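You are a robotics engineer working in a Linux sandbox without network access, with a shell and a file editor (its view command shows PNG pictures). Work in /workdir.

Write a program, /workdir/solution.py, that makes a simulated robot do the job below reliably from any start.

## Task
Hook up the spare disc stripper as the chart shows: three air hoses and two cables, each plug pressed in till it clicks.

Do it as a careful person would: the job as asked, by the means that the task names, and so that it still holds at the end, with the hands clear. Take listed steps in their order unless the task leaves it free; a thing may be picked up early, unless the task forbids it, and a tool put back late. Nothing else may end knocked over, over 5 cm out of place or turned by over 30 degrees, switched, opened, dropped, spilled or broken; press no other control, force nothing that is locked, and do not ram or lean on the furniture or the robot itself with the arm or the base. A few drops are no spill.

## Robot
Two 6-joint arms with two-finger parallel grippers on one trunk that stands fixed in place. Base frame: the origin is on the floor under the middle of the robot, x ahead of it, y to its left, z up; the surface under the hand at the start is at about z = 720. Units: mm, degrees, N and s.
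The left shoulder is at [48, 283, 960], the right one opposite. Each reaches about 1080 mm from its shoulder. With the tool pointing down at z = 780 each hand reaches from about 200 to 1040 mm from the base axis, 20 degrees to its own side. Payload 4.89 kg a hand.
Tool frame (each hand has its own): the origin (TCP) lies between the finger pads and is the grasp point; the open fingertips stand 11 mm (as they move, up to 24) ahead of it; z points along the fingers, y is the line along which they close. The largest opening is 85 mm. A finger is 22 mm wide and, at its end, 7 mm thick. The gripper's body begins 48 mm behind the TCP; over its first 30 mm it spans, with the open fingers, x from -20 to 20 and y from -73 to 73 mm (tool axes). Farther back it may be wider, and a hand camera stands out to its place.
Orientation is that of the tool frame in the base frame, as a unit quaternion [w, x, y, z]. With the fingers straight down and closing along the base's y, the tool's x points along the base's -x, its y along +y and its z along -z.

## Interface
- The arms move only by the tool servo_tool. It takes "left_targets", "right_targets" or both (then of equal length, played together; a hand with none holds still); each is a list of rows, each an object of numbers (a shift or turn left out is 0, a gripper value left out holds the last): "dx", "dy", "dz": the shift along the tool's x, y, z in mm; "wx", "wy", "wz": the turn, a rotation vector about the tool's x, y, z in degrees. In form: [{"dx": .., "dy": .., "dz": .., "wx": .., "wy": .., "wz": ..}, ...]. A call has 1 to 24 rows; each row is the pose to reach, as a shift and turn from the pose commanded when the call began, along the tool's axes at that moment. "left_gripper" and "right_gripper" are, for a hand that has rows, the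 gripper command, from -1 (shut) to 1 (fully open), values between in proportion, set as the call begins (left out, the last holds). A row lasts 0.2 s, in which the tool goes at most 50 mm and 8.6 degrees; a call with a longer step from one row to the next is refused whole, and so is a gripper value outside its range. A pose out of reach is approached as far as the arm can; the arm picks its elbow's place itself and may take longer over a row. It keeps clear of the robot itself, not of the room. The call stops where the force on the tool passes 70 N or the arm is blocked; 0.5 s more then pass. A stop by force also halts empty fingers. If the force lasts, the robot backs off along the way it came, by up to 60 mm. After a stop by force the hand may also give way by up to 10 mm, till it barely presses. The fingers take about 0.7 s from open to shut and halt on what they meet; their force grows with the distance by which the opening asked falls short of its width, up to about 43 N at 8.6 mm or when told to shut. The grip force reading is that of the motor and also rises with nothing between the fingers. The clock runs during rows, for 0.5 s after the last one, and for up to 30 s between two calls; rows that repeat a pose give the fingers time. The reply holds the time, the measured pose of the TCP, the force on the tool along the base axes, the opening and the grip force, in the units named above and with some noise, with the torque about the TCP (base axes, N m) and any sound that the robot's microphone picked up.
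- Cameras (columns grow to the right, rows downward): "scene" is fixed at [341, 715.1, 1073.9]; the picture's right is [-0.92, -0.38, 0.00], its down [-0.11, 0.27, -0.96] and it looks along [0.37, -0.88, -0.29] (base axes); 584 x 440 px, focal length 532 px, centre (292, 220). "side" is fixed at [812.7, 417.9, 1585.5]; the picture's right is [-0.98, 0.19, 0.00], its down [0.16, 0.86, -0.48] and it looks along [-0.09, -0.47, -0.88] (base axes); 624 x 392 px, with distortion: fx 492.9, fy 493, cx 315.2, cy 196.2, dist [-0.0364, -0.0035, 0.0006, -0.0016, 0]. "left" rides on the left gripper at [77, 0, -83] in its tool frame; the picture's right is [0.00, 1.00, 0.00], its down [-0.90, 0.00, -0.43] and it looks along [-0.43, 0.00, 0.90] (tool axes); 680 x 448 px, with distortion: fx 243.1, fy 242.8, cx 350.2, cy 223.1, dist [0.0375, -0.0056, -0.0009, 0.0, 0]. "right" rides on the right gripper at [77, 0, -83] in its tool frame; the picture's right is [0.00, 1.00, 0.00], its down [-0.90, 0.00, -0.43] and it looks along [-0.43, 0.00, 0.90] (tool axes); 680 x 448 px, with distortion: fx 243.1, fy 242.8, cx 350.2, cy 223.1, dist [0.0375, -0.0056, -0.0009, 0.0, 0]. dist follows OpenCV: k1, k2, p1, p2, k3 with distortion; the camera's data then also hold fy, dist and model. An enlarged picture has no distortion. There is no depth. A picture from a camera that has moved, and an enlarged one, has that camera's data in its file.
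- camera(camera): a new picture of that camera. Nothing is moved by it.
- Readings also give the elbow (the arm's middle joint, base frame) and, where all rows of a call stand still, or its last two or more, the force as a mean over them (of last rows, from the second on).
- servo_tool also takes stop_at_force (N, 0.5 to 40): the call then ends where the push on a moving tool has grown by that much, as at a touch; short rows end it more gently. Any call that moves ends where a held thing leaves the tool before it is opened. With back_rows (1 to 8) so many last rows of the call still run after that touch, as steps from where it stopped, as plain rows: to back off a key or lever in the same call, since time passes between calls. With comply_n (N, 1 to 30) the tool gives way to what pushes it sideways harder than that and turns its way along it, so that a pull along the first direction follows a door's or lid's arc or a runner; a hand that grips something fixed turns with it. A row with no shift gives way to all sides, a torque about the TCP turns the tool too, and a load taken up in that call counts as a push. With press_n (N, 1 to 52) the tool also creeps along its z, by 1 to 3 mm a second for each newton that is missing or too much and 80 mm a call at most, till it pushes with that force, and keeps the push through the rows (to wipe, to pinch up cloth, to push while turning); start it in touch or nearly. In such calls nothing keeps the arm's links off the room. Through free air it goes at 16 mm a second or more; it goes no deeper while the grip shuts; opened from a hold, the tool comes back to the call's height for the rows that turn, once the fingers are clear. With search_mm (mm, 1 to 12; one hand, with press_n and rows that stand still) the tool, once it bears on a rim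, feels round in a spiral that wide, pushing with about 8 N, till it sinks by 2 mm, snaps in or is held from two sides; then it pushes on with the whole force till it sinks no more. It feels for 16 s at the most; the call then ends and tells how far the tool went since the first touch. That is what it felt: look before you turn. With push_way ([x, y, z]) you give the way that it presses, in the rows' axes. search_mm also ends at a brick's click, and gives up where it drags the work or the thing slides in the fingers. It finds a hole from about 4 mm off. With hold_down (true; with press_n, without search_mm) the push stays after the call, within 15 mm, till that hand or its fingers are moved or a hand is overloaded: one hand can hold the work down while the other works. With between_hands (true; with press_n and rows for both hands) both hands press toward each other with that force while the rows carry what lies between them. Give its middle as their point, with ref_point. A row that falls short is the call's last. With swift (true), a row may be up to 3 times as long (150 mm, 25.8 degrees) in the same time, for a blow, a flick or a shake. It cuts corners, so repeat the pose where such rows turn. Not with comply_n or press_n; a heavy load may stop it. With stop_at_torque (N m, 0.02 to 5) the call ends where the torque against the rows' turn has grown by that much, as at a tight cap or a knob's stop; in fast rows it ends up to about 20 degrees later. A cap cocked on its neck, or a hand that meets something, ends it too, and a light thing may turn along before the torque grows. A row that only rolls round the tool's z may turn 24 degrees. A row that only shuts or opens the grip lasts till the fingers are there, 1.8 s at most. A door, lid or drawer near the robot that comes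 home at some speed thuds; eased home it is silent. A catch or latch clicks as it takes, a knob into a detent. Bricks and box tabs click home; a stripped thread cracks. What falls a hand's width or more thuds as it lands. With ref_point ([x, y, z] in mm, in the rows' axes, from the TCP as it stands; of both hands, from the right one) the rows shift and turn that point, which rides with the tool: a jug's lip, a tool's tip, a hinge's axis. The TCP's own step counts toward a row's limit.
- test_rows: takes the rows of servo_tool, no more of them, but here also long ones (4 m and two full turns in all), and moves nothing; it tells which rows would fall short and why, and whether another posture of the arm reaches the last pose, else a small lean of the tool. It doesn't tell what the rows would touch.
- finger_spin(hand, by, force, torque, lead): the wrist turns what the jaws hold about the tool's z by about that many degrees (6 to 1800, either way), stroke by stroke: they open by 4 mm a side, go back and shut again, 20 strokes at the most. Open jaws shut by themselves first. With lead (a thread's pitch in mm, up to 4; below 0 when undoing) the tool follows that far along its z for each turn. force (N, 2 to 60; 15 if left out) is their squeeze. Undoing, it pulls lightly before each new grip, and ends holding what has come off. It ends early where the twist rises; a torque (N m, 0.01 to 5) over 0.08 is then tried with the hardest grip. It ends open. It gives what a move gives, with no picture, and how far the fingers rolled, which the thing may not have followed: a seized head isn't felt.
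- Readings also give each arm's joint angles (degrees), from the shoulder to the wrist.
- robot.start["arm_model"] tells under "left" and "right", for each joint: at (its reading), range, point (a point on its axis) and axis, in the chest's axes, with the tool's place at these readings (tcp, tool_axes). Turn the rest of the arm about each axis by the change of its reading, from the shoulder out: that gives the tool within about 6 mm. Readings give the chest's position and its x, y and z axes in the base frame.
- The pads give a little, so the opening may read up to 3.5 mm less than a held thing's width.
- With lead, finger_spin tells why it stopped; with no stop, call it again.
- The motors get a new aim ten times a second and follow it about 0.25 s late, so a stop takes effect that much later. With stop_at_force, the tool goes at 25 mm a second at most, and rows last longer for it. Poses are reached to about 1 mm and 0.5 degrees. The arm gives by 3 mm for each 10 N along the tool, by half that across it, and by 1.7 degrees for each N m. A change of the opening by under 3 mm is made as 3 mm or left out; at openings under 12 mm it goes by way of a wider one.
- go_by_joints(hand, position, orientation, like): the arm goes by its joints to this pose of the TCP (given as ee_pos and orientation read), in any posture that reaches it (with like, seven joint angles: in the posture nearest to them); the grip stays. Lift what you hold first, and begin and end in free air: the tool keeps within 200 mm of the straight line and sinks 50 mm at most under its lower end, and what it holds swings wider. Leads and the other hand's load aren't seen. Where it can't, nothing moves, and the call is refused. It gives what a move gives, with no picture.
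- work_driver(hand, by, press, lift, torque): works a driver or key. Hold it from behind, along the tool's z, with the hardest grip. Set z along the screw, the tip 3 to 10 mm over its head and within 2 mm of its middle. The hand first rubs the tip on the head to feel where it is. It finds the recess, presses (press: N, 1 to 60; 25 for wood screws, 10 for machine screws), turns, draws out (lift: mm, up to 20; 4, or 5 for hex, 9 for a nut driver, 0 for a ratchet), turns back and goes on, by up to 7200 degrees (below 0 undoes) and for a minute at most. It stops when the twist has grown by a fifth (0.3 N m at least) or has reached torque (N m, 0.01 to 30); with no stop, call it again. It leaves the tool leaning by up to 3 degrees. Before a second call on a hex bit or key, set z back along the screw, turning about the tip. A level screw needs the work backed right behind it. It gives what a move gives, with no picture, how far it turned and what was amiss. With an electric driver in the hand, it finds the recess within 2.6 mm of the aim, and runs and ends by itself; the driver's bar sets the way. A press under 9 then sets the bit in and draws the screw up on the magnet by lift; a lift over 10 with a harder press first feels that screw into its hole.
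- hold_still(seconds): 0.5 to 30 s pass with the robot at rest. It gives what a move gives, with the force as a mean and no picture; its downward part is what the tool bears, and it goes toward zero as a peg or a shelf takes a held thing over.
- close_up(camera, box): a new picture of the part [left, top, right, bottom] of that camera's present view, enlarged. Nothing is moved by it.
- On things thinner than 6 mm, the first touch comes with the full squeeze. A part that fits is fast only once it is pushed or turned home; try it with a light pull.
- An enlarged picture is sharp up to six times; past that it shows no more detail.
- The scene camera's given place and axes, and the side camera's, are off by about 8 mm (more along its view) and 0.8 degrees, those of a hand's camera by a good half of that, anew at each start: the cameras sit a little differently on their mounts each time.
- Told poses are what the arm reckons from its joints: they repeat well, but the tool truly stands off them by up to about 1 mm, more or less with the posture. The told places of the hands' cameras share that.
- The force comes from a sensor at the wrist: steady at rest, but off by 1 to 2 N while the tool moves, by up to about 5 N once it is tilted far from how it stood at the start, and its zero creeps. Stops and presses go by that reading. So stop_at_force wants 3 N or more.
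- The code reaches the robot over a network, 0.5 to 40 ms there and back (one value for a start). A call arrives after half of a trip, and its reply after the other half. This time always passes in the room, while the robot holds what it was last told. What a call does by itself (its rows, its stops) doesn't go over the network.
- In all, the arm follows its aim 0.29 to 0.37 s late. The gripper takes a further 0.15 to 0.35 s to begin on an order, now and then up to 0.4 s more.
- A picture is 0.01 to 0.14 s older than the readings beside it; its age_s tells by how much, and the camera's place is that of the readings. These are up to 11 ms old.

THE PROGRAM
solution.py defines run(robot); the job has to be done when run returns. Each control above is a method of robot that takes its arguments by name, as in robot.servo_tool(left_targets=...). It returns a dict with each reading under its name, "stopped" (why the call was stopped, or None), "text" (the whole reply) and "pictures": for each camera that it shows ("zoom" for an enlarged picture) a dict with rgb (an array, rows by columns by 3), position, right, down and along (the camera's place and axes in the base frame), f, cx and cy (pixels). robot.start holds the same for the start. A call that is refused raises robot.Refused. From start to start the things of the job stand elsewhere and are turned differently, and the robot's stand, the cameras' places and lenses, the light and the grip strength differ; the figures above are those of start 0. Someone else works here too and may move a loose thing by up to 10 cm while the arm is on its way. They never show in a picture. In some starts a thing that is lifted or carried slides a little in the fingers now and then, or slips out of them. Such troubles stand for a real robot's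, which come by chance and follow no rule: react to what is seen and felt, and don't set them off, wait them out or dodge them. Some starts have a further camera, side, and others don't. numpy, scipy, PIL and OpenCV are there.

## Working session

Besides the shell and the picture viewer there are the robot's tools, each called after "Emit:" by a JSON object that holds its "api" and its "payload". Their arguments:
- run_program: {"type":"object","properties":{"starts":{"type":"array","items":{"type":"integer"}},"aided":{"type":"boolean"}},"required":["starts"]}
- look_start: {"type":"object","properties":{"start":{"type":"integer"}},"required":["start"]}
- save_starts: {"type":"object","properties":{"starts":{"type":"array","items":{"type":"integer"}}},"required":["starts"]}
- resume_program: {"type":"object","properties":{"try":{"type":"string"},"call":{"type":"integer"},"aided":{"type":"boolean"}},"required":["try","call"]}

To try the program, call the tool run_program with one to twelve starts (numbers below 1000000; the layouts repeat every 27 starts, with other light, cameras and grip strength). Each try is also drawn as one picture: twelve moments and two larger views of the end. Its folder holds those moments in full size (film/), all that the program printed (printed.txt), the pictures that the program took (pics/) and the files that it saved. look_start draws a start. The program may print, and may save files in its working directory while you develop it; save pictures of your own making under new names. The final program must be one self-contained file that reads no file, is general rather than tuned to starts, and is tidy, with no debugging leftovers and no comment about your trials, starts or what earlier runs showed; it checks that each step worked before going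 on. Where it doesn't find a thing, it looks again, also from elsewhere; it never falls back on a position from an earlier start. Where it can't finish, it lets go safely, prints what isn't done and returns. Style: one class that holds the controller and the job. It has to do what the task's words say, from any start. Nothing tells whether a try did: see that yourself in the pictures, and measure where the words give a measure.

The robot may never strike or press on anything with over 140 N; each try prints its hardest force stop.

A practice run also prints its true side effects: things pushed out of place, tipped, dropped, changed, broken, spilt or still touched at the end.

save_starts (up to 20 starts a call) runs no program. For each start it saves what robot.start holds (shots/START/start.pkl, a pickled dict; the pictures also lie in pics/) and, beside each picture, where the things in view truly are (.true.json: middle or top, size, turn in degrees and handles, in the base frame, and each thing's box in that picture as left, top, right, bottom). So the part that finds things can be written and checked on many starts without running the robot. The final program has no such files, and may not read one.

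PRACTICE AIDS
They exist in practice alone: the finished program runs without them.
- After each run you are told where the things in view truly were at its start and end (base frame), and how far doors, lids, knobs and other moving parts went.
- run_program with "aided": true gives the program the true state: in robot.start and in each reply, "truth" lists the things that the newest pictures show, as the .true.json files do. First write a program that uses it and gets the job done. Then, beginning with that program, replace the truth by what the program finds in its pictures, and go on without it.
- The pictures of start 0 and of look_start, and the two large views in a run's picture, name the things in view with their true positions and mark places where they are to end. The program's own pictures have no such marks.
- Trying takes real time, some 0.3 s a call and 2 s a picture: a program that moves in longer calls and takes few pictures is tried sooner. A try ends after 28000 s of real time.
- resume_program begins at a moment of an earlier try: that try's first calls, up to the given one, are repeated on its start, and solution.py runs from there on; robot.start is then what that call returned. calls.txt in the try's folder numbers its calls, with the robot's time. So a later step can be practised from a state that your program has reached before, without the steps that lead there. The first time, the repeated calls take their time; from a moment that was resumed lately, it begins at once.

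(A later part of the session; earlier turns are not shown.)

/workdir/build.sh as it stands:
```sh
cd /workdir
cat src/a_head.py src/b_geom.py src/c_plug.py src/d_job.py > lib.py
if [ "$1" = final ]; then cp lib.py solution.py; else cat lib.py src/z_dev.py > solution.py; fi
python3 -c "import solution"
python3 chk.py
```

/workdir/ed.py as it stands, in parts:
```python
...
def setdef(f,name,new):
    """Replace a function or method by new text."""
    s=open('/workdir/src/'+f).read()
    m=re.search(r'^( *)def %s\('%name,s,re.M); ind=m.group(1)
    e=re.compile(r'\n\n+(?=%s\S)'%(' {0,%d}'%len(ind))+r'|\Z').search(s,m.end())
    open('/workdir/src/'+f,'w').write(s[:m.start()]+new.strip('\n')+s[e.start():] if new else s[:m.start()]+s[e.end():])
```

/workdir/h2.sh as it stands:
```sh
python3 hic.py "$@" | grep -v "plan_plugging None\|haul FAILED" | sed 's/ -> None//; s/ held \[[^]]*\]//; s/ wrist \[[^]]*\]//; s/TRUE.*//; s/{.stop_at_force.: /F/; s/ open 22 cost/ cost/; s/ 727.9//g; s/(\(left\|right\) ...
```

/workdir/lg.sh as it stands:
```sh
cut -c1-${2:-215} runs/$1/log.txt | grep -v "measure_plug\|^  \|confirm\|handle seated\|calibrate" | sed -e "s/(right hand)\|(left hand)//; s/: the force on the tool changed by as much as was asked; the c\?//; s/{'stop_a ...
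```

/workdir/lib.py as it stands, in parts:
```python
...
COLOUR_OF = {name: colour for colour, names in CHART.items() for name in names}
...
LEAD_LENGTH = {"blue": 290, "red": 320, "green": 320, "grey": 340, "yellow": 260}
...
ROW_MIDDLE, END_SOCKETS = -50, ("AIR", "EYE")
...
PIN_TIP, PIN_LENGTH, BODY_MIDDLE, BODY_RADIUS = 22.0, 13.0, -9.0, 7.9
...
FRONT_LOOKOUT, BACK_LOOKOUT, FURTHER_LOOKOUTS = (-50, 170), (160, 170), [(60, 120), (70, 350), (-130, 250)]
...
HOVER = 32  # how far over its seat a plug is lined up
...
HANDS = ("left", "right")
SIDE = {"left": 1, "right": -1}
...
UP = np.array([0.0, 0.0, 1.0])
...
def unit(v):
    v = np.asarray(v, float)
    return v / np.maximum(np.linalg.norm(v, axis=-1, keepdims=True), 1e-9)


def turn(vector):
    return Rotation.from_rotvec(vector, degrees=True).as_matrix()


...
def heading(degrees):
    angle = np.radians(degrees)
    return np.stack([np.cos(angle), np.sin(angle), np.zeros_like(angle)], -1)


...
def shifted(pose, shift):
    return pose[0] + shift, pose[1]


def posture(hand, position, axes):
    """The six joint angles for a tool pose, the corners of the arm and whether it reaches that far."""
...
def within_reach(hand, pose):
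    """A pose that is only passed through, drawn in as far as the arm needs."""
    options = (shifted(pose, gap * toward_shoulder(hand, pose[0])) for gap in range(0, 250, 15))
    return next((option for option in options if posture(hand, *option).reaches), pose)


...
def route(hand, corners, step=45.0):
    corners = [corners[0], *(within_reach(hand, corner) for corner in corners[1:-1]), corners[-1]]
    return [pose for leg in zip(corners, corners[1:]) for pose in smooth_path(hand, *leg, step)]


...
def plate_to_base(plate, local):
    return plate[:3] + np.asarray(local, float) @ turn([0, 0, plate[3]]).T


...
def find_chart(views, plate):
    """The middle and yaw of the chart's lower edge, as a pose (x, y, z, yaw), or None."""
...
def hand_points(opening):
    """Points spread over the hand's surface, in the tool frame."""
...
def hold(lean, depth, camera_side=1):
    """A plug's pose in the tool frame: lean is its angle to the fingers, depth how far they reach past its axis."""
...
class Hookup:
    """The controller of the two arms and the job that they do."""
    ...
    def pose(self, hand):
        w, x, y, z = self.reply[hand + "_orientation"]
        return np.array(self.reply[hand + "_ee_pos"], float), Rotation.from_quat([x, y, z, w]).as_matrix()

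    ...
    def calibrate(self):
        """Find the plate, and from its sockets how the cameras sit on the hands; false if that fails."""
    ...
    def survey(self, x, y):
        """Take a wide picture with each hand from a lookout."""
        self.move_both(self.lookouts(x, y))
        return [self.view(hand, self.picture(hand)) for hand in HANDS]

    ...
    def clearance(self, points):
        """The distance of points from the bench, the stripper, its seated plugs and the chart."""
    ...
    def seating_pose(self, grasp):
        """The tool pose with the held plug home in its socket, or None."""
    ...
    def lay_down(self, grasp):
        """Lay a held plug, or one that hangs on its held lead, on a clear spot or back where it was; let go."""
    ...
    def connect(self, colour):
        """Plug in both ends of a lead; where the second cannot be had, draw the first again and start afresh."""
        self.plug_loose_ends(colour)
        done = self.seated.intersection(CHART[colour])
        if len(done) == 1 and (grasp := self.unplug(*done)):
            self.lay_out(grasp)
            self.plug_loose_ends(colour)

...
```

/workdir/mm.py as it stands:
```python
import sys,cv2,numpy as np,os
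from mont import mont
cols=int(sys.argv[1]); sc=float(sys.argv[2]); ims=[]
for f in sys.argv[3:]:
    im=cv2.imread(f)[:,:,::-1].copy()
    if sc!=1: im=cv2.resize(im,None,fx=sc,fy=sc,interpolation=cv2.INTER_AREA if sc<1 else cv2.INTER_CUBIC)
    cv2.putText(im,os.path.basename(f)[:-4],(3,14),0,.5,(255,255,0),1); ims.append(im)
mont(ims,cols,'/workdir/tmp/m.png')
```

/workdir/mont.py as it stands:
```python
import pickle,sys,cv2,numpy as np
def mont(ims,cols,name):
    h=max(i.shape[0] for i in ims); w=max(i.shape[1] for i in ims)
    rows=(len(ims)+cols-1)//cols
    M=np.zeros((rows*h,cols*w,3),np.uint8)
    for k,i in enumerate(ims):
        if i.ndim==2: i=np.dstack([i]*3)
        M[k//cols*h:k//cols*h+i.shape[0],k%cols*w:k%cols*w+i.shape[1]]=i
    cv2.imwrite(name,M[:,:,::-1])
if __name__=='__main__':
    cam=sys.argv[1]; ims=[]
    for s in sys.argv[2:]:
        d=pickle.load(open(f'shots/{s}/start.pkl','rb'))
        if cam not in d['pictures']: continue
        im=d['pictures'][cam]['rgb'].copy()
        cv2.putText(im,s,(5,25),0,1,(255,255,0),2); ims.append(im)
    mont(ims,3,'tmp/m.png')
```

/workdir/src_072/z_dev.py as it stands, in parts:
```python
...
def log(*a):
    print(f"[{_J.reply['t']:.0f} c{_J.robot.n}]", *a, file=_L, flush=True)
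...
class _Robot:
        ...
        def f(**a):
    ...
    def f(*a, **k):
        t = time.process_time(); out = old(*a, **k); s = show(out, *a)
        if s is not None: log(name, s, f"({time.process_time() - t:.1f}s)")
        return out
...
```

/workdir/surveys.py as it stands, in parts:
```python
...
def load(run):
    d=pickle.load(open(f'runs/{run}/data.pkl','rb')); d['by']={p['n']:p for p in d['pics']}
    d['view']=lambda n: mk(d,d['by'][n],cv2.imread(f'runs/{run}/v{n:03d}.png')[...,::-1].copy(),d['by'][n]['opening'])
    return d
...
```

```bash
cd /workdir && grep -n "def route" -B1 -A32 src/b_geom.py; grep -n "def within_reach" -A12 src/b_geom.py; grep -n "def tool_pose" -A10 src/*.py; grep -n "def hold" -A12 src/b_geom.py src/c_plug.py; for s in 60010 775270 176117; do grep "handle seated\|unplug\|lay_out" runs/073_start$s/log.txt | grep -B1 -A1 unplug | cut -c1-80; done
```

```text
103-
104:def route(hand, corners, step=45.0):
105-    corners = [corners[0], *(within_reach(hand, corner) for corner in corners[1:-1]), corners[-1]]
106-    return [pose for leg in zip(corners, corners[1:]) for pose in smooth_path(hand, *leg, step)]
107-
108-
109-def overhead(pose):
110-    """The pose high over a low one; far out it is lower and drawn in, to stay within reach."""
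111-    position, axes = pose
112-    far = np.clip((position[0] - 800) / 80, 0, 1)
113-    return np.array([position[0] - 25 * far, position[1], max(position[2], BENCH_Z + 215 - 65 * far)]), axes
114-
115-
116-# ---------------------------------------------------------------- cameras
117-
118-def make_view(picture, mount):
119-    """A picture with its camera, corrected by the mount's error (shift and turn in camera axes)."""
120-    axes = Rotation.from_matrix(np.array([picture[k] for k in ("right", "down", "along")]).T).as_matrix()
121-    return Record(rgb=picture["rgb"], origin=np.array(picture["position"]) + axes @ mount[:3],
122-                  axes=axes @ turn(mount[3:]), focal=np.array([picture["f"], picture.get("fy", picture["f"])]),
123-                  centre=np.array([picture["cx"], picture["cy"]]) - 0.5, lens=picture.get("dist"))
124-
125-
126-def project(view, points):
127-    """Pixels (column, row) of points; those behind the camera land far outside the picture."""
128-    local = (np.asarray(points) - view.origin) @ view.axes
129-    depth = np.maximum(local[..., 2], 1e-2)
130-    x, y = local[..., 0] / depth, local[..., 1] / depth
131-    if view.lens is not None:
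132-        k1, k2, p1, p2, k3 = view.lens
133-        x, y = np.clip(x, -3, 3), np.clip(y, -3, 3)
134-        r = np.minimum(x * x + y * y, 4)
135-        gain = 1 + r * (k1 + r * (k2 + r * k3))
136-        x, y = (x * gain + 2 * p1 * x * y + p2 * (r + 2 * x * x),
78:def within_reach(hand, pose):
79-    """A pose that is only passed through, drawn in as far as the arm needs."""
80-    options = (shifted(pose, gap * toward_shoulder(hand, pose[0])) for gap in range(0, 250, 15))
81-    return next((option for option in options if posture(hand, *option).reaches), pose)
82-
83-
84-def smooth_path(hand, start, goal, step):
85-    """Poses along a line that eases in and out, keeps the wrist in range and bows inward to stay within reach."""
86-    (yaw0, lean0), (yaw1, lean1) = yaw_and_lean(hand, *start), yaw_and_lean(hand, *goal)
87-    inward = toward_shoulder(hand, (start[0] + goal[0]) / 2)
88-    count = int(max(1, np.linalg.norm(goal[0] - start[0]) / step, abs(yaw1 - yaw0) / 12))
89-    for bow in range(0, 200, 20):
90-        while True:
src/c_plug.py:419:def tool_pose(held, centre, axis, to_wrist):
src/c_plug.py-420-    """The tool pose that puts a held plug at this centre and axis, with the wrist on the given side of it."""
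src/c_plug.py-421-    axes = plug_frame(axis, to_wrist) @ plug_frame(held.axis, -UP).T
src/c_plug.py-422-    return centre - axes @ held.centre, axes
src/c_plug.py-423-
src/c_plug.py-424-
src/c_plug.py:405:def hold(lean, depth, camera_side=1):
src/c_plug.py-406-    """A plug's pose in the tool frame: lean is its angle to the fingers, depth how far they reach past its axis."""
src/c_plug.py-407-    cos, sin, _ = heading(lean)
src/c_plug.py-408-    axis, to_wrist = np.array([camera_side * sin, 0, cos]), np.array([camera_side * cos, 0, -sin])
src/c_plug.py-409-    held = Record(centre=(depth - PAD_HALF_WIDTH * abs(cos) - PAD_TIP * sin) * to_wrist, axis=axis)
src/c_plug.py-410-    held.centre = held.centre + (pad_contact(held).mean() - GRIP_STATION) * axis
src/c_plug.py-411-    return held
src/c_plug.py-412-
src/c_plug.py-413-
src/c_plug.py-414-def plug_frame(axis, toward):
src/c_plug.py-415-    toward = unit(toward - (toward @ axis) * axis)
src/c_plug.py-416-    return np.array([axis, toward, np.cross(axis, toward)]).T
src/c_plug.py-417-
[750 c429] handle seated 7 real 1203 (0.3s)
[770 c439] unplug ('OUT',) True (0.0s)
[831 c447] lay_out done (0.5s)
[557 c325] handle seated 7 real 1085 (0.4s)
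[576 c335] unplug ('OUT',) True (0.0s)
[636 c343] lay_out done (0.3s)
[312 c180] handle seated 3 real 677 (0.8s)
[337 c193] unplug ('A',) True (0.0s)
[397 c201] lay_out done (0.8s)
```

Emit:
{"api": "save_starts", "payload": {"starts": [60010,775270,176117]}}

```text
shots/60010: start.pkl, pics/000_scene.true.json, pics/000_right.true.json, pics/000_left.true.json, pics/000_side.true.json
shots/775270: start.pkl, pics/000_scene.true.json, pics/000_right.true.json, pics/000_left.true.json, pics/000_side.true.json
shots/176117: start.pkl, pics/000_scene.true.json, pics/000_right.true.json, pics/000_left.true.json, pics/000_side.true.json
```

```bash
cd /workdir && ls runs/073_start60010/v4[3-6]*.png runs/073_start775270/v3[2-5]*.png | sed 's/.*\///' | tr '\n' ' '; python3 mm.py 2 1 runs/073_start60010/v432.png runs/073_start60010/v458.png runs/073_start775270/v328.png runs/073_start775270/v354.png
```

```text
v431.png v432.png v433.png v434.png v449.png v450.png v451.png v452.png v453.png v454.png v457.png v458.png v459.png v460.png v461.png v464.png v467.png v322.png v327.png v328.png v329.png v330.png v345.png v346.png v347.png v348.png v349.png v350.png v353.png v354.png v355.png v356.png v357.png v358.png v359.png 
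```

View /workdir/tmp/m.png

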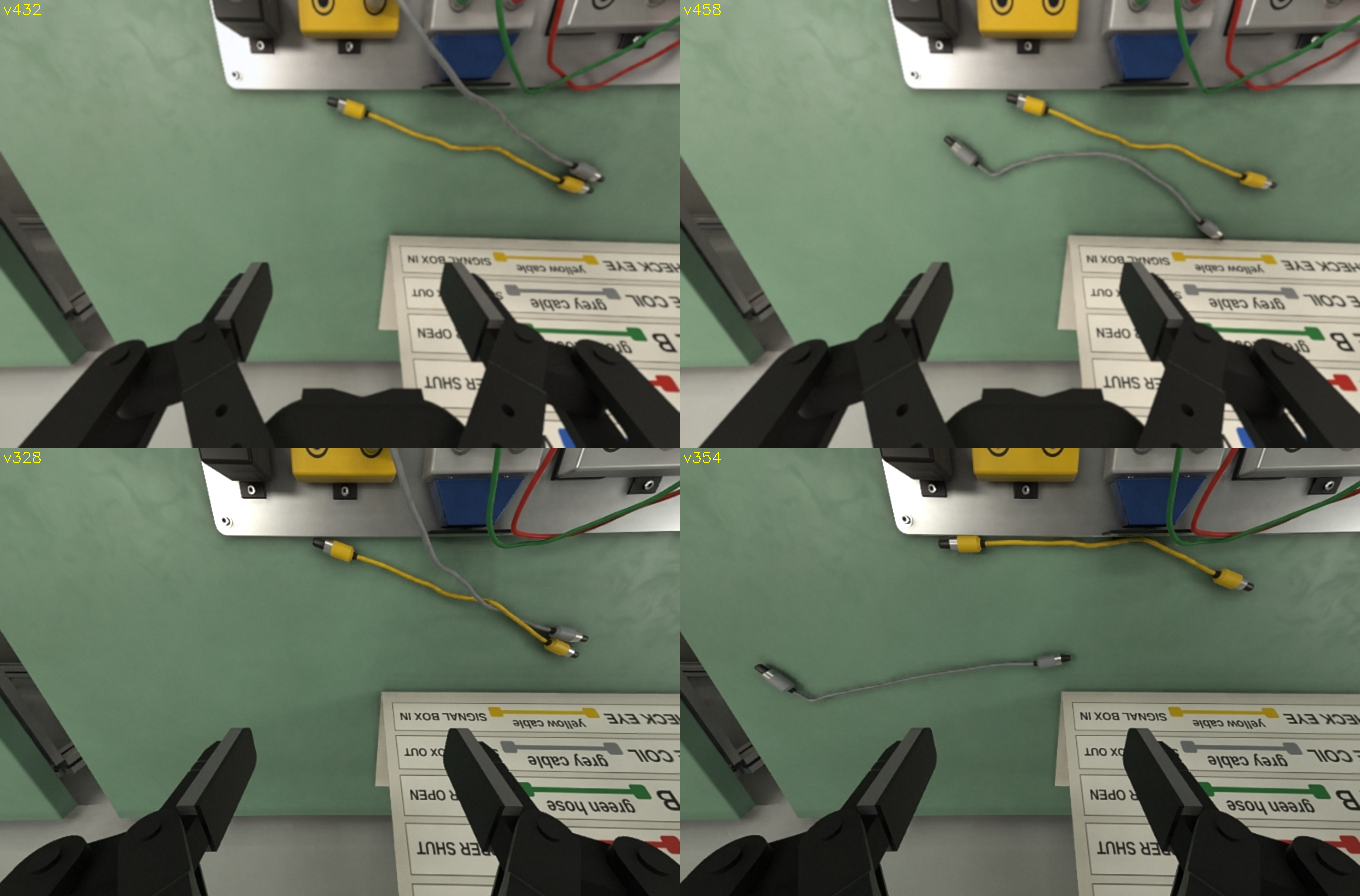

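```bash
cd /workdir && python3 - <<'E'
from ed import *
setdef('d_job.py','lay_out','''
    def lay_out(self, grasp):
        """Lift a whole lead by its held plug, tipped level lest it kink, and lay it out behind the plate."""
        hand, colour, side = grasp.hand, grasp.plug.colour, SIDE[grasp.hand]
        near_end, far_end = plate_to_base(self.plate, [[160, ROW_MIDDLE + side * y, BODY_RADIUS] for y in (240, -70)])
        position, axes = self.pose(hand)
        level = position + 150 * UP, axes @ turn([0, 0, 115 * side])
        top, axes = shifted(level, (LEAD_LENGTH[colour] - 80) * UP)
        self.haul(hand, shifted(self.pose(hand), 50 * UP), level, (top, axes),
                  within_reach(hand, (np.r_[far_end[:2], top[2]], axes)))
        grasp.aim = Record(colour=colour, centre=near_end, axis=unit(near_end - far_end))
        self.lay_down(grasp)
''')
E
sh build.sh; cat > t34.py <<'E'
import pickle,types
from lib import *
np.set_printoptions(suppress=True,precision=0)
st=pickle.load(open('shots/16/start.pkl','rb'))
for py in (-50,150):
  for name in ('AIR','P','COIL','OUT','EYE'):
    for hand in HANDS:
        J=Hookup(types.SimpleNamespace(start=st)); J.plate=np.array([698.,py,720,0])
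        g=Record(plug=Record(colour=COLOUR_OF[name]),hand=hand,held=hold(45,8),socket=name)
        home=J.seating_pose(g)
        if not home: continue
        J.pose=lambda h:shifted(home,HOVER*UP); J.lay_down=lambda g:0
        def haul(h,*goals):
            R=route(h,[J.pose(h),*goals],18); A=[posture(h,*p) for p in R]
            print(py,name,h,'end',R[-1][0],'axis',(R[-1][1]@g.held.axis*100),'reach',all(a.reaches for a in A),'roll',round(min(a.roll for a in A)),round(max(a.roll for a in A)),'clear',round(min(J.clearance(p+hand_points(16)@a.T).min() for p,a in R)))
        J.haul=haul; J.lay_out(g)
E
python3 t34.py
echo "[dict(state='073_start60010/state_429.pkl',call=429,start=60010),dict(state='073_start775270/state_325.pkl',call=325,start=775270),dict(state='073_start176117/state_180.pkl',call=180,start=176117)]" > resume.cfg
```

```text
1494 lines
-50 AIR left end [ 834. -152. 1170.] axis [ 71.  64. -29.] reach True roll -103 12 clear 32
-50 AIR right end [ 858.  -30. 1170.] axis [ 71. -64. -29.] reach True roll -99 33 clear 32
-50 P left end [ 834. -152. 1176.] axis [ 71.  64. -29.] reach True roll -98 17 clear 43
-50 P right end [ 858.  -30. 1176.] axis [ 71. -64. -29.] reach True roll -99 27 clear 43
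-50 COIL left end [ 810. -134. 1226.] axis [ 71.  64. -29.] reach True roll -89 26 clear 43
-50 COIL right end [ 858.  -30. 1226.] axis [ 71. -64. -29.] reach True roll -99 19 clear 43
-50 OUT left end [ 810. -134. 1224.] axis [ 71.  64. -29.] reach True roll -89 37 clear 41
-50 OUT right end [ 858.  -30. 1224.] axis [ 71. -64. -29.] reach True roll -112 3 clear 41
-50 EYE right end [ 858.  -30. 1173.] axis [ 71. -64. -29.] reach True roll -122 -7 clear 45
150 AIR left end [ 858.   30. 1170.] axis [ 71.  64. -29.] reach True roll -121 -6 clear 32
150 P left end [ 858.   30. 1176.] axis [ 71.  64. -29.] reach True roll -114 1 clear 43
150 P right end [ 834.  152. 1176.] axis [ 71. -64. -29.] reach True roll -89 38 clear 43
150 COIL left end [ 858.   30. 1226.] axis [ 71.  64. -29.] reach True roll -103 12 clear 43
150 COIL right end [ 810.  134. 1226.] axis [ 71. -64. -29.] reach True roll -89 31 clear 43
150 OUT left end [ 858.   30. 1224.] axis [ 71.  64. -29.] reach True roll -99 26 clear 41
150 OUT right end [ 810.  134. 1224.] axis [ 71. -64. -29.] reach True roll -96 19 clear 41
150 EYE left end [ 858.   30. 1173.] axis [ 71.  64. -29.] reach True roll -99 32 clear 45
150 EYE right end [ 834.  152. 1173.] axis [ 71. -64. -29.] reach True roll -105 10 clear 45
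```

Emit:
{"api": "resume_program", "payload": {"try": "073_start60010", "call": 429, "aided": true}}

```text
start 60010: the program ran to its end; ended at 1103 s after 173 calls; force stops 0; side effects: none; picture: runs/075_start60010/film.png
truly, at the start (base frame, mm): blue hose middle [597.0, -113.0, 723.0]; blue hose plug middle [602.0, 57.0, 728.0], turned -1.0 degrees; blue hose plug middle [599.0, -284.0, 728.0], turned -177.0 degrees; red hose middle [807.0, -143.0, 723.0]; red hose plug middle [803.0, 42.0, 728.0], turned -177.0 degrees; red hose plug middle [813.0, -328.0, 728.0], turned 1.0 degrees; green hose middle [824.0, 76.0, 725.0]; green hose plug middle [817.0, 249.0, 728.0], turned 8.0 degrees; green hose plug middle [736.0, 8.0, 750.0], turned 44.0 degrees; grey cable middle [899.0, -20.0, 732.0]; grey cable plug middle [883.0, 171.0, 728.0], turned -163.0 degrees; grey cable plug middle [863.0, -209.0, 728.0], turned -23.0 degrees; yellow cable middle [906.0, -97.0, 723.0]; yellow cable plug middle [908.0, 58.0, 728.0], turned -7.0 degrees; yellow cable plug middle [904.0, -252.0, 728.0], turned -37.0 degrees
truly, at the end (base frame, mm): blue hose middle [712.0, 155.0, 780.0]; blue hose plug middle [698.0, 124.0, 763.0], turned 12.0 degrees; blue hose plug middle [676.0, 200.0, 757.0], turned 47.0 degrees; red hose middle [736.0, 6.0, 770.0]; red hose plug middle [698.0, 82.0, 763.0], turned -2.0 degrees; red hose plug middle [698.0, -82.0, 765.0], turned -177.0 degrees; green hose middle [729.0, -66.0, 801.0]; green hose plug middle [698.0, 40.0, 763.0], turned 44.0 degrees; green hose plug middle [698.0, -128.0, 765.0], turned 164.0 degrees; grey cable middle [718.0, -95.0, 855.0]; grey cable plug middle [698.0, -4.0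, 763.0], turned 41.0 degrees; grey cable plug middle [698.0, -202.0, 761.0], turned -119.0 degrees; yellow cable middle [711.0, -279.0, 861.0]; yellow cable plug middle [698.0, -248.0, 761.0], turned -75.0 degrees; yellow cable plug middle [698.0, -315.0, 790.0], turned -177.0 degrees
All ten plugs are home.
```

Emit:
{"api": "resume_program", "payload": {"try": "073_start775270", "call": 325, "aided": true}}

```text
start 775270: the program ran to its end; ended at 883 s after 172 calls; force stops 0; side effects: none; picture: runs/076_start775270/film.png
truly, at the start (base frame, mm): blue hose middle [571.0, -17.0, 723.0]; blue hose plug middle [553.0, 152.0, 728.0], turned 6.0 degrees; blue hose plug middle [588.0, -186.0, 728.0], turned -174.0 degrees; red hose middle [798.0, -40.0, 723.0]; red hose plug middle [798.0, 145.0, 728.0], turned -1.0 degrees; red hose plug middle [794.0, -225.0, 728.0], turned 177.0 degrees; green hose middle [878.0, 64.0, 723.0]; green hose plug middle [894.0, 247.0, 728.0], turned 177.0 degrees; green hose plug middle [860.0, -119.0, 728.0], turned -1.0 degrees; grey cable middle [852.0, -114.0, 723.0]; grey cable plug middle [858.0, 80.0, 728.0], turned -8.0 degrees; grey cable plug middle [844.0, -309.0, 728.0], turned 178.0 degrees; yellow cable middle [893.0, -63.0, 728.0]; yellow cable plug middle [930.0, 86.0, 728.0], turned 176.0 degrees; yellow cable plug middle [809.0, -188.0, 733.0], turned -53.0 degrees
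truly, at the end (base frame, mm): blue hose middle [693.0, 193.0, 786.0]; blue hose plug middle [676.0, 250.0, 757.0], turned -14.0 degrees; blue hose plug middle [698.0, 174.0, 763.0], turned 106.0 degrees; red hose middle [734.0, 32.0, 779.0]; red hose plug middle [698.0, 132.0, 763.0], turned -19.0 degrees; red hose plug middle [698.0, -32.0, 765.0], turned 165.0 degrees; green hose middle [737.0, -10.0, 790.0]; green hose plug middle [698.0, 90.0, 763.0], turned 1.0 degrees; green hose plug middle [698.0, -78.0, 765.0], turned -167.0 degrees; grey cable middle [672.0, -23.0, 809.0]; grey cable plug middle [697.0, 46.0, 763.0], turned 120.0 degrees; grey cable plug middle [698.0, -152.0, 761.0], turned -125.0 degrees; yellow cable middle [677.0, -204.0, 812.0]; yellow cable plug middle [698.0, -265.0, 790.0], turned -43.0 degrees; yellow cable plug middle [698.0, -198.0, 761.0], turned -47.0 degrees
All ten plugs are home.
```

```bash
cd /workdir; sh h2.sh 075_start60010 076_start775270; for r in 075_start60010 076_start775270; do sed -n '/lay_out done/,$p' runs/$r/log.txt | grep -m2 'reseat\|find_plugs' | cut -c1-150; done;  python3 mm.py 2 1 runs/075_start60010/v459.png runs/076_start775270/v355.png
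```

```text
== 075_start60010
[754 c434] find_plugs grey 1 ['[860 73] h66'] 
[754 c434] plan_shifting None 
[770 c439] servo right {} [681 -203 814] [-4 -1 2] open 15 None ['heard: pop']
[772 c439] unplug ('OUT') True 
[846 c456] inspect {} ['A' 'AIR' 'B' 'OPEN' 'P' 'SHUT'] 
[954 c518] find_plugs yellow 2 ['[ 775. -222] h-105' '[865 74] h74'] 
[954 c518] plan_shifting right [ 775. -222] h-105 lean 90 cost 57 
[1064 c576] look_in_hand [ 2 -0 26] lean 44 open 15 base [ 824 -206 768. ] tilt 40 
[1103 c602] END [] real 456
== 076_start775270
[560 c330] find_plugs grey 1 ['[872 99] h76'] 
[560 c330] plan_shifting None 
[574 c335] servo right {} [681 -152 813] [-1 0 -0] open 15 None ['heard: pop']
[577 c335] unplug ('OUT') True 
[648 c352] inspect {} ['A' 'AIR' 'B' 'OPEN' 'P' 'SHUT'] 
[668 c367] servo right {} [825 -259 797] [-0 -0 0] open 0 row 5 : the held thing left the tool []
[651 c358] plan_plugging right [ 823 -263 729] h-103 e-14 -> OUT lean 45 cost 16 
[669 c367] pick False open 0 
[883 c497] END [] real 372
[846 c456] reseat ({},) (0.0s)
[848 c462] find_plugs grey 2 ['[ 863.5 -333.   727.9] h-106 e0', '[779.7  43.4 727.9] h109 e0'] TRUE [([780.0, 44.0, 728.0], -161.0, 90), ([863.0, -33
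[648 c352] reseat ({},) (0.0s)
[651 c358] find_plugs grey 2 ['[799.5  17.1 730.9] h-18 e-18', '[ 823.5 -263.7  729.7] h-103 e-14'] TRUE [([800.0, 18.0, 731.0], -90.0, 72), ([824.0, 
```

View /workdir/tmp/m.png

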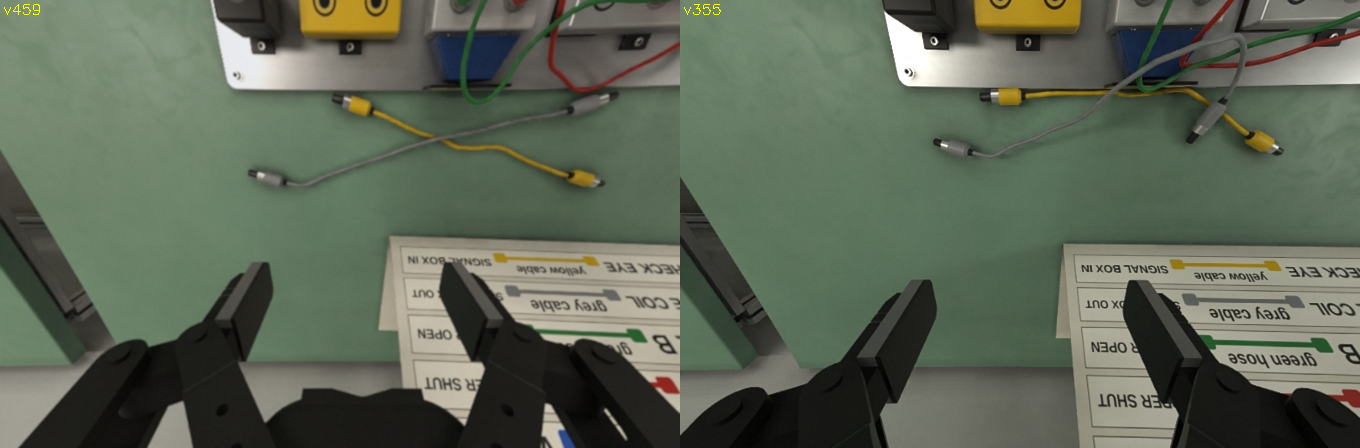

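```bash
cd /workdir && python3 - <<'E'
from ed import *
setdef('d_job.py','lay_out','''
    def lay_out(self, grasp):
        """Lift a whole lead by its held plug, tipped level lest it kink, and lay it out behind the plate."""
        hand, colour, side, start = grasp.hand, grasp.plug.colour, SIDE[grasp.hand], self.pose(grasp.hand)
        level = start[0] + 150 * UP, start[1] @ turn([0, 0, 115 * side])
        top = shifted(level, (LEAD_LENGTH[colour] - 80) * UP)
        behind = plate_to_base(self.plate, [205, ROW_MIDDLE - side * 50, LEAD_LENGTH[colour] + 120]), level[1]
        self.haul(hand, shifted(start, 50 * UP), level, top, within_reach(hand, behind))
        goal = plate_to_base(self.plate, [160, ROW_MIDDLE + side * 260, BODY_RADIUS])
        grasp.aim = Record(colour=colour, centre=goal, axis=heading(self.plate[3] + 90 * side))
        self.lay_down(grasp)
''')
E
sh build.sh final; python3 t34.py | cut -c1-60; python3 - <<'E'
import random,glob
random.seed(77)
used={int(f.split('start')[1]) for f in glob.glob('/workdir/runs/*start*')}|{int(f.split('/')[-1]) for f in glob.glob('/workdir/shots/*')}
L=list(range(27)); random.shuffle(L); L.remove(16); L=[16]+L
S=[]
for l in L+L:
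    while (s:=27*random.randrange(100,37000)+l) in used: pass
    S.append(s)
for i in range(0,54,12): print(S[i:i+12])
E
```

```text
1493 lines
-50 AIR left end [ 866. -125. 1130.] axis [ 71.  64. -29.] r
-50 AIR right end [ 903.  -50. 1130.] axis [ 71. -64. -29.] 
-50 P left end [ 866. -125. 1130.] axis [ 71.  64. -29.] rea
-50 P right end [ 903.  -50. 1130.] axis [ 71. -64. -29.] re
-50 COIL left end [ 853. -116. 1180.] axis [ 71.  64. -29.] 
-50 COIL right end [ 903.  -50. 1180.] axis [ 71. -64. -29.]
-50 OUT left end [ 853. -116. 1180.] axis [ 71.  64. -29.] r
-50 OUT right end [ 903.  -50. 1180.] axis [ 71. -64. -29.] 
-50 EYE right end [ 903.  -50. 1100.] axis [ 71. -64. -29.] 
150 AIR left end [ 903.   50. 1130.] axis [ 71.  64. -29.] r
150 P left end [ 903.   50. 1130.] axis [ 71.  64. -29.] rea
150 P right end [ 866.  125. 1130.] axis [ 71. -64. -29.] re
150 COIL left end [ 903.   50. 1180.] axis [ 71.  64. -29.] 
150 COIL right end [ 853.  116. 1180.] axis [ 71. -64. -29.]
150 OUT left end [ 903.   50. 1180.] axis [ 71.  64. -29.] r
150 OUT right end [ 853.  116. 1180.] axis [ 71. -64. -29.] 
150 EYE left end [ 903.   50. 1100.] axis [ 71.  64. -29.] r
150 EYE right end [ 878.  133. 1100.] axis [ 71. -64. -29.] 
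[571552, 210251, 156956, 977654, 463394, 947557, 833754, 365392, 401880, 341892, 129870, 145949]
[356818, 993786, 777113, 955993, 137722, 179378, 377907, 584640, 157980, 170663, 818836, 143079]
[954622, 191114, 483865, 789685, 979535, 217652, 624521, 940025, 102484, 717708, 942220, 441192]
[390492, 838377, 715163, 247495, 682773, 25352, 64804, 95143, 880028, 72510, 636264, 768531]
[211325, 455740, 894543, 998578, 867734, 101734]
```

```bash
cd /workdir && sh build.sh && cat > dev.cfg <<'E'
if _J.robot.start['t'] < 1:
    _lu = Hookup.line_up
    def _first_fails(s, g):
        first = not _T.get('lined'); _T['lined'] = True
        if first:
            log('FORCED FAILURE'); return None
        return _lu(s, g)
    Hookup.line_up = _first_fails
    def _short(s):
        s.calibrate(); s.chart = find_chart(s.survey(*BACK_LOOKOUT), s.plate); s.connect('blue')
    Hookup.run = _short
E
echo "[dict(state='073_start775270/state_325.pkl',call=325,start=775270,code='self.connect(\"grey\")')]" > resume.cfg
```

```text
1493 lines
```

Emit:
{"api": "resume_program", "payload": {"try": "073_start775270", "call": 325, "aided": true}}

```text
start 775270: the program ran to its end; ended at 1033 s after 238 calls; force stops 0; side effects: none; picture: runs/077_start775270/film.png
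truly, at the start (base frame, mm): blue hose middle [571.0, -17.0, 723.0]; blue hose plug middle [553.0, 152.0, 728.0], turned 6.0 degrees; blue hose plug middle [588.0, -186.0, 728.0], turned -174.0 degrees; red hose middle [798.0, -40.0, 723.0]; red hose plug middle [798.0, 145.0, 728.0], turned -1.0 degrees; red hose plug middle [794.0, -225.0, 728.0], turned 177.0 degrees; green hose middle [878.0, 64.0, 723.0]; green hose plug middle [894.0, 247.0, 728.0], turned 177.0 degrees; green hose plug middle [860.0, -119.0, 728.0], turned -1.0 degrees; grey cable middle [852.0, -114.0, 723.0]; grey cable plug middle [858.0, 80.0, 728.0], turned -8.0 degrees; grey cable plug middle [844.0, -309.0, 728.0], turned 178.0 degrees; yellow cable middle [893.0, -63.0, 728.0]; yellow cable plug middle [930.0, 86.0, 728.0], turned 176.0 degrees; yellow cable plug middle [809.0, -188.0, 733.0], turned -53.0 degrees
truly, at the end (base frame, mm): blue hose middle [693.0, 193.0, 786.0]; blue hose plug middle [676.0, 250.0, 757.0], turned -14.0 degrees; blue hose plug middle [698.0, 174.0, 763.0], turned 106.0 degrees; red hose middle [739.0, 32.0, 788.0]; red hose plug middle [698.0, 132.0, 763.0], turned -19.0 degrees; red hose plug middle [698.0, -32.0, 765.0], turned 165.0 degrees; green hose middle [741.0, -14.0, 804.0]; green hose plug middle [698.0, 90.0, 763.0], turned 1.0 degrees; green hose plug middle [698.0, -78.0, 765.0], turned -167.0 degrees; grey cable middle [805.0, 29.0, 795.0]; grey cable plug middle [698.0, 46.0, 763.0], turned 1.0 degrees; grey cable plug middle [787.0, -25.0, 728.0], turned -91.0 degrees; yellow cable middle [775.0, -47.0, 728.0]; yellow cable plug middle [783.0, 108.0, 728.0], turned 180.0 degrees; yellow cable plug middle [776.0, -202.0, 728.0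], turned -1.0 degrees; hook-up chart middle [1054.0, 84.0, 853.0], turned -90.0 degrees
```

Emit:
{"api": "run_program", "payload": {"starts": [351054,40873,736880,641801], "aided": true}}

```text
start 351054: the program ran to its end; ended at 201 s after 103 calls; force stops 0; side effects: none; picture: runs/078_start351054/film.png
truly, at the start (base frame, mm): blue hose middle [590.0, 83.0, 723.0]; blue hose plug middle [598.0, 253.0, 728.0], turned -3.0 degrees; blue hose plug middle [580.0, -87.0, 728.0], turned 177.0 degrees; red hose middle [821.0, -77.0, 723.0]; red hose plug middle [800.0, 107.0, 728.0], turned 5.0 degrees; red hose plug middle [839.0, -260.0, 728.0], turned -175.0 degrees; green hose middle [881.0, 7.0, 727.0]; green hose plug middle [896.0, 172.0, 728.0], turned 164.0 degrees; green hose plug middle [968.0, -23.0, 728.0], turned 137.0 degrees; grey cable middle [827.0, -146.0, 728.0]; grey cable plug middle [880.0, 42.0, 728.0], turned 163.0 degrees; grey cable plug middle [800.0, -339.0, 728.0], turned -6.0 degrees; yellow cable middle [927.0, -6.0, 723.0]; yellow cable plug middle [944.0, 148.0, 728.0], turned 176.0 degrees; yellow cable plug middle [909.0, -160.0, 728.0], turned -166.0 degrees
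truly, at the end (base frame, mm): blue hose middle [717.0, 152.0, 771.0]; blue hose plug middle [676.0, 200.0, 757.0], turned -11.0 degrees; blue hose plug middle [698.0, 124.0, 763.0], turned -166.0 degrees; red hose middle [835.0, -71.0, 723.0]; red hose plug middle [813.0, 114.0, 728.0], turned 8.0 degrees; red hose plug middle [868.0, -254.0, 728.0], turned 7.0 degrees; green hose middle [859.0, 21.0, 728.0]; green hose plug middle [808.0, 191.0, 728.0], turned -170.0 degrees; green hose plug middle [967.0, -22.0, 728.0], turned 132.0 degrees; grey cable middle [825.0, -130.0, 725.0]; grey cable plug middle [915.0, 42.0, 728.0], turned 152.0 degrees; grey cable plug middle [774.0, -317.0, 728.0], turned -4.0 degrees; yellow cable middle [926.0, -6.0, 723.0]; yellow cable plug middle [949.0, 147.0, 728.0], turned -173.0 degrees; yellow cable plug middle [905.0, -160.0, 728.0], turned -25.0 degrees; hook-up chart middle [1081.0, -34.0, 853.0], turned -89.0 degrees

start 40873: the program ran to its end; ended at 208 s after 104 calls; force stops 0; side effects: none; picture: runs/078_start40873/film.png
truly, at the start (base frame, mm): blue hose middle [580.0, -67.0, 723.0]; blue hose plug middle [579.0, 103.0, 728.0], turned 0.0 degrees; blue hose plug middle [581.0, -237.0, 728.0], turned -179.0 degrees; red hose middle [789.0, -6.0, 723.0]; red hose plug middle [791.0, 179.0, 728.0], turned 180.0 degrees; red hose plug middle [787.0, -191.0, 728.0], turned -2.0 degrees; green hose middle [829.0, 123.0, 723.0]; green hose plug middle [822.0, 308.0, 728.0], turned -177.0 degrees; green hose plug middle [835.0, -61.0, 728.0], turned -177.0 degrees; grey cable middle [852.0, -21.0, 723.0]; grey cable plug middle [863.0, 174.0, 728.0], turned 178.0 degrees; grey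 cable plug middle [839.0, -215.0, 728.0], turned -179.0 degrees; yellow cable middle [918.0, 29.0, 723.0]; yellow cable plug middle [908.0, 184.0, 728.0], turned -174.0 degrees; yellow cable plug middle [928.0, -125.0, 728.0], turned -5.0 degrees
truly, at the end (base frame, mm): blue hose middle [701.0, 191.0, 792.0]; blue hose plug middle [676.0, 250.0, 757.0], turned -41.0 degrees; blue hose plug middle [698.0, 174.0, 763.0], turned 75.0 degrees; red hose middle [776.0, 1.0, 723.0]; red hose plug middle [774.0, 187.0, 728.0], turned -178.0 degrees; red hose plug middle [775.0, -185.0, 728.0], turned 2.0 degrees; green hose middle [788.0, 137.0, 723.0]; green hose plug middle [779.0, 323.0, 728.0], turned -2.0 degrees; green hose plug middle [791.0, -49.0, 728.0], turned -175.0 degrees; grey cable middle [846.0, -44.0, 724.0]; grey cable plug middle [856.0, 151.0, 728.0], turned 177.0 degrees; grey cable plug middle [842.0, -240.0, 728.0], turned -4.0 degrees; yellow cable middle [918.0, 29.0, 723.0]; yellow cable plug middle [908.0, 184.0, 728.0], turned 3.0 degrees; yellow cable plug middle [927.0, -126.0, 728.0], turned -165.0 degrees; hook-up chart middle [1074.0, -48.0, 853.0], turned -85.0 degrees

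start 736880: the program ran to its end; ended at 545 s after 279 calls; force stops 0; side effects: none; picture: runs/078_start736880/film.png
truly, at the start (base frame, mm): blue hose middle [581.0, -20.0, 723.0]; blue hose plug middle [564.0, 149.0, 728.0], turned 5.0 degrees; blue hose plug middle [596.0, -190.0, 728.0], turned -174.0 degrees; red hose middle [786.0, -64.0, 723.0]; red hose plug middle [789.0, 121.0, 728.0], turned 179.0 degrees; red hose plug middle [783.0, -249.0, 728.0], turned -2.0 degrees; green hose middle [830.0, -133.0, 723.0]; green hose plug middle [819.0, 52.0, 728.0], turned -176.0 degrees; green hose plug middle [840.0, -317.0, 728.0], turned -176.0 degrees; grey cable middle [875.0, -43.0, 723.0]; grey cable plug middle [862.0, 152.0, 728.0], turned -175.0 degrees; grey cable plug middle [888.0, -238.0, 728.0], turned -171.0 degrees; yellow cable middle [923.0, 95.0, 723.0]; yellow cable plug middle [924.0, 250.0, 728.0], turned -178.0 degrees; yellow cable plug middle [923.0, -60.0, 728.0], turned -9.0 degrees
truly, at the end (base frame, mm): blue hose middle [674.0, 129.0, 777.0]; blue hose plug middle [676.0, 200.0, 757.0], turned -8.0 degrees; blue hose plug middle [698.0, 124.0, 763.0], turned -31.0 degrees; red hose middle [783.0, -64.0, 723.0]; red hose plug middle [782.0, 122.0, 728.0], turned -8.0 degrees; red hose plug middle [781.0, -250.0, 728.0], turned -3.0 degrees; green hose middle [808.0, -117.0, 723.0]; green hose plug middle [799.0, 69.0, 728.0], turned 6.0 degrees; green hose plug middle [820.0, -303.0, 728.0], turned 3.0 degrees; grey cable middle [875.0, -43.0, 723.0]; grey cable plug middle [864.0, 152.0, 728.0], turned -86.0 degrees; grey cable plug middle [886.0, -238.0, 728.0], turned -17.0 degrees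; yellow cable middle [923.0, 95.0, 723.0]; yellow cable plug middle [924.0, 250.0, 728.0], turned -178.0 degrees; yellow cable plug middle [923.0, -60.0, 728.0], turned -9.0 degrees; hook-up chart middle [1081.0, -38.0, 853.0], turned -89.0 degrees

start 641801: the program ran to its end; ended at 207 s after 102 calls; force stops 0; side effects: none; picture: runs/078_start641801/film.png
truly, at the start (base frame, mm): blue hose middle [563.0, -29.0, 723.0]; blue hose plug middle [585.0, 139.0, 728.0], turned -8.0 degrees; blue hose plug middle [541.0, -198.0, 728.0], turned 173.0 degrees; red hose middle [780.0, -127.0, 723.0]; red hose plug middle [787.0, 58.0, 728.0], turned 178.0 degrees; red hose plug middle [773.0, -312.0, 728.0], turned -3.0 degrees; green hose middle [841.0, 25.0, 723.0]; green hose plug middle [827.0, 209.0, 728.0], turned -175.0 degrees; green hose plug middle [855.0, -160.0, 728.0], turned -175.0 degrees; grey cable middle [898.0, -190.0, 723.0]; grey cable plug middle [883.0, 5.0, 728.0], turned -174.0 degrees; grey cable plug middle [913.0, -384.0, 728.0], turned -170.0 degrees; yellow cable middle [912.0, -58.0, 723.0]; yellow cable plug middle [887.0, 95.0, 728.0], turned -169.0 degrees; yellow cable plug middle [937.0, -211.0, 728.0], turned 0.0 degrees
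truly, at the end (base frame, mm): blue hose middle [696.0, 88.0, 784.0]; blue hose plug middle [676.0, 150.0, 757.0], turned -15.0 degrees; blue hose plug middle [698.0, 74.0, 763.0], turned 112.0 degrees; red hose middle [776.0, -115.0, 723.0]; red hose plug middle [774.0, 71.0, 728.0], turned -178.0 degrees; red hose plug middle [777.0, -301.0, 728.0], turned 1.0 degrees; green hose middle [841.0, 21.0, 723.0]; green hose plug middle [832.0, 208.0, 728.0], turned -72.0 degrees; green hose plug middle [850.0, -165.0, 728.0], turned -55.0 degrees; grey cable middle [888.0, -190.0, 723.0]; grey cable plug middle [871.0, 4.0, 728.0], turned -81.0 degrees; grey cable plug middle [905.0, -385.0, 728.0], turned -65.0 degrees; yellow cable middle [899.0, -61.0, 723.0]; yellow cable plug middle [887.0, 94.0, 728.0], turned -19.0 degrees; yellow cable plug middle [909.0, -216.0, 728.0], turned -82.0 degrees
```

```bash
cd /workdir && : > dev.cfg; sh lg.sh 077_start775270 150 | grep -v "resting_pose\|grip 17\|look_in_hand\|plan_plugging None\|snap\|lay_down\|pick True" | sed 's/held.*open//' | cut -c1-140; sh h2.sh 078_start736880
```

```text
[560 c330] find_plugs grey 1 ['[872.9 99.1 727.9] h76 e0'] TRUE [([873 100 728] -14 90) ([698 -152 761] -178 0)] 
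[560 c330] plan_shifting None 
[575 c335] servo right {} [681.3 -152 813.8] [-0.7 0.5 -0.3] open 15.6 None ['heard: pop']
[578 c335] unplug ('OUT',) True 
[640 c344] lay_out done 
[645 c346] measure_standing red [697.6 131.6 754.4] -0.4 
[645 c347] measure_standing blue [675.6 249.6 748.4] -1 
[645 c348] measure_standing green [697.6 89.6 754.4] -0.4 
[645 c349] measure_standing green [697.7 -78.4 756.4] -0.8 
[645 c350] measure_standing blue [697.6 173.6 754.4] -0.7 
[645 c351] measure_standing red [697.7 -32.4 756.4] -0.9 
[648 c352] inspect {} ['A' 'AIR' 'B' 'OPEN' 'P' 'SHUT'] 
[648 c352] reseat ({},) 
[650 c358] find_plugs grey 2 ['[ 821.4 -262.7 727.9] h-102 e0' '[911.6 112.2 727.9] h68 e0'] TRUE [([912 113 728] 167 90) ([822 -262
[650 c358] plan_plugging left [911.6 112.2 727.9] h68 e0 -> COIL  22 cost 2 
[687 c377] insert True off [-0.4 0.3 -0.2] 
[697 c384] find_plugs grey 1 ['[ 799.7 -201.4 727.9] h-133 e0'] TRUE [([698 46 763] 1 0) ([800 -201 728] -44 88)] 
[697 c384] plan_shifting right [ 799.7 -201.4 727.9] h-133 e0 -> None  22 cost 23 
[732 c403] find_plugs grey 1 ['[ 797.2 -204.3 727.9] h-130 e0'] TRUE [([698 46 763] 1 0) ([798 -204 728] -40 90)] 
[732 c403] plan_shifting right [ 797.2 -204.3 727.9] h-130 e0 -> None  22 cost 96 
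[760 c418] servo right {} [697.8 -171.3 950.6] [0.7 0.5 -0.2] open 26.9 None ['heard: thud']
[768 c425] find_plugs grey 1 ['[ 791.5 -118.5 727.9] h-162 e0'] TRUE [([698 46 763] 1 0) ([792 -118 728] -72 90)] 
[768 c425] plan_shifting right [ 791.5 -118.5 727.9] h-162 e0 -> None  22 cost 81 
[804 c445] find_plugs grey 1 ['[ 793.6 -165.3 727.9] h-143 e0'] TRUE [([698 46 763] 1 0) ([794 -165 728] -53 90)] 
[804 c445] plan_shifting right [ 793.6 -165.3 727.9] h-143 e0 -> None  22 cost 111 
[839 c465] find_plugs grey 1 ['[ 817. -201.7 727.9] h-123 e0'] TRUE [([698 46 763] 1 0) ([817 -201 728] -33 90)] 
[839 c465] plan_shifting right [ 817. -201.7 727.9] h-123 e0 -> None  22 cost 153 
[878 c485] find_plugs grey 1 ['[ 924.2 -147.5 727.9] h-88 e0'] TRUE [([698 46 763] 1 0) ([925 -147 728] 2 90)] 
[878 c485] plan_shifting right [ 924.2 -147.5 727.9] h-88 e0 -> None  22 cost 163 
[916 c504] find_plugs grey 1 ['[ 816. -202.2 727.9] h-123 e0'] TRUE [([698 46 763] 1 0) ([817 -202 728] -33 90)] 
[916 c504] plan_shifting right [ 816. -202.2 727.9] h-123 e0 -> None  22 cost 225 
[954 c524] find_plugs grey 1 ['[786.3 0.5 727.9] h164 e0'] TRUE [([698 46 763] 1 0) ([787 1 728] -106 90)] 
[954 c524] plan_shifting left [786.3 0.5 727.9] h164 e0 -> None  22 cost 111 
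[964 c527] pick False open 21.8 
[973 c535] find_plugs grey 1 ['[786.6 -25.3 727.9] h179 e0'] TRUE [([698 46 763] 1 0) ([787 -25 728] -91 90)] 
[973 c535] plan_shifting left [786.6 -25.3 727.9] h179 e0 -> None  22 cost 114 
[984 c538] pick False open 21.8 
[995 c546] find_plugs grey 1 ['[786.8 -25.6 727.9] h179 e0'] TRUE [([698 46 763] 1 0) ([787 -25 728] -91 90)] 
[995 c546] plan_shifting left [786.8 -25.6 727.9] h179 e0 -> None  22 cost 154 
[1007 c549] pick False open 22.4 
[1016 c557] find_plugs grey 1 ['[786.5 -25.6 727.9] h179 e0'] TRUE [([698 46 763] 1 0) ([787 -25 728] -91 90)] 
[1016 c557] plan_shifting left [786.5 -25.6 727.9] h179 e0 -> None  22 cost 194 
[1028 c560] pick False open 22.1 
[1033 c563] END ['EYE' 'IN' 'OUT'] real 474
== 078_start736880
[115 c53] plan_plugging left [791 175 743] h59 e-34 -> P lean 45 cost 25 
[125 c56] pick False open 21 
[229 c124] insert False off [-1 -0 3] 
[240 c129] sweep ((-22 0) (28 0)) 
[253 c136] insert False off [-1 -0 2] 
[265 c141] sweep ((16 0) (-45 0)) 
[278 c148] insert False off [-0 0. 3] 
[289 c153] sweep ((0 16) (0 -30)) 
[292 c156] servo right {'press_n': 9} [679 124 786] [-0 -1 -0] open 15 row 3 : it sank and bears again or is held f
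[306 c162] insert False off [-0 0 4. ] 
[317 c167] sweep ((0 -16) (0 30)) 
[321 c170] servo right {'press_n': 9} [679 123 786] [0 -3 0] open 15 row 3 : it sank and bears again or is held fro
[334 c176] insert False off [-0 -1 3. ] 
[397 c207] insert False off [-1 -0 2] 
[408 c212] sweep ((-22 0) (28 0)) 
[412 c215] servo right {'press_n': 9} [678 123 790] [-0 -1 -1] open 0 row 3 : the held thing left the tool []
[421 c219] insert False off [-0 -1 -5. ] 
[424 c220] look_in_hand None open 0 
[435 c225] measure_standing blue [698 124 754] None 
[441 c228] measure_standing blue [698 124 754] None 
[446 c231] measure_standing blue [698 124 754] None 
[449 c232] inspect {} ['AIR'] 
[450 c237] find_plugs blue 1 ['[729 96 749] h97 e22'] 
[450 c237] plan_shifting None 
[454 c240] plan_tugging left [758 43 753] h-116 e-22 lean 90 open 28 cost 55 
[545 c279] END ['A' 'B' 'COIL' 'EYE' 'IN' 'OPEN' 'OUT' 'SHUT'] real 855
```

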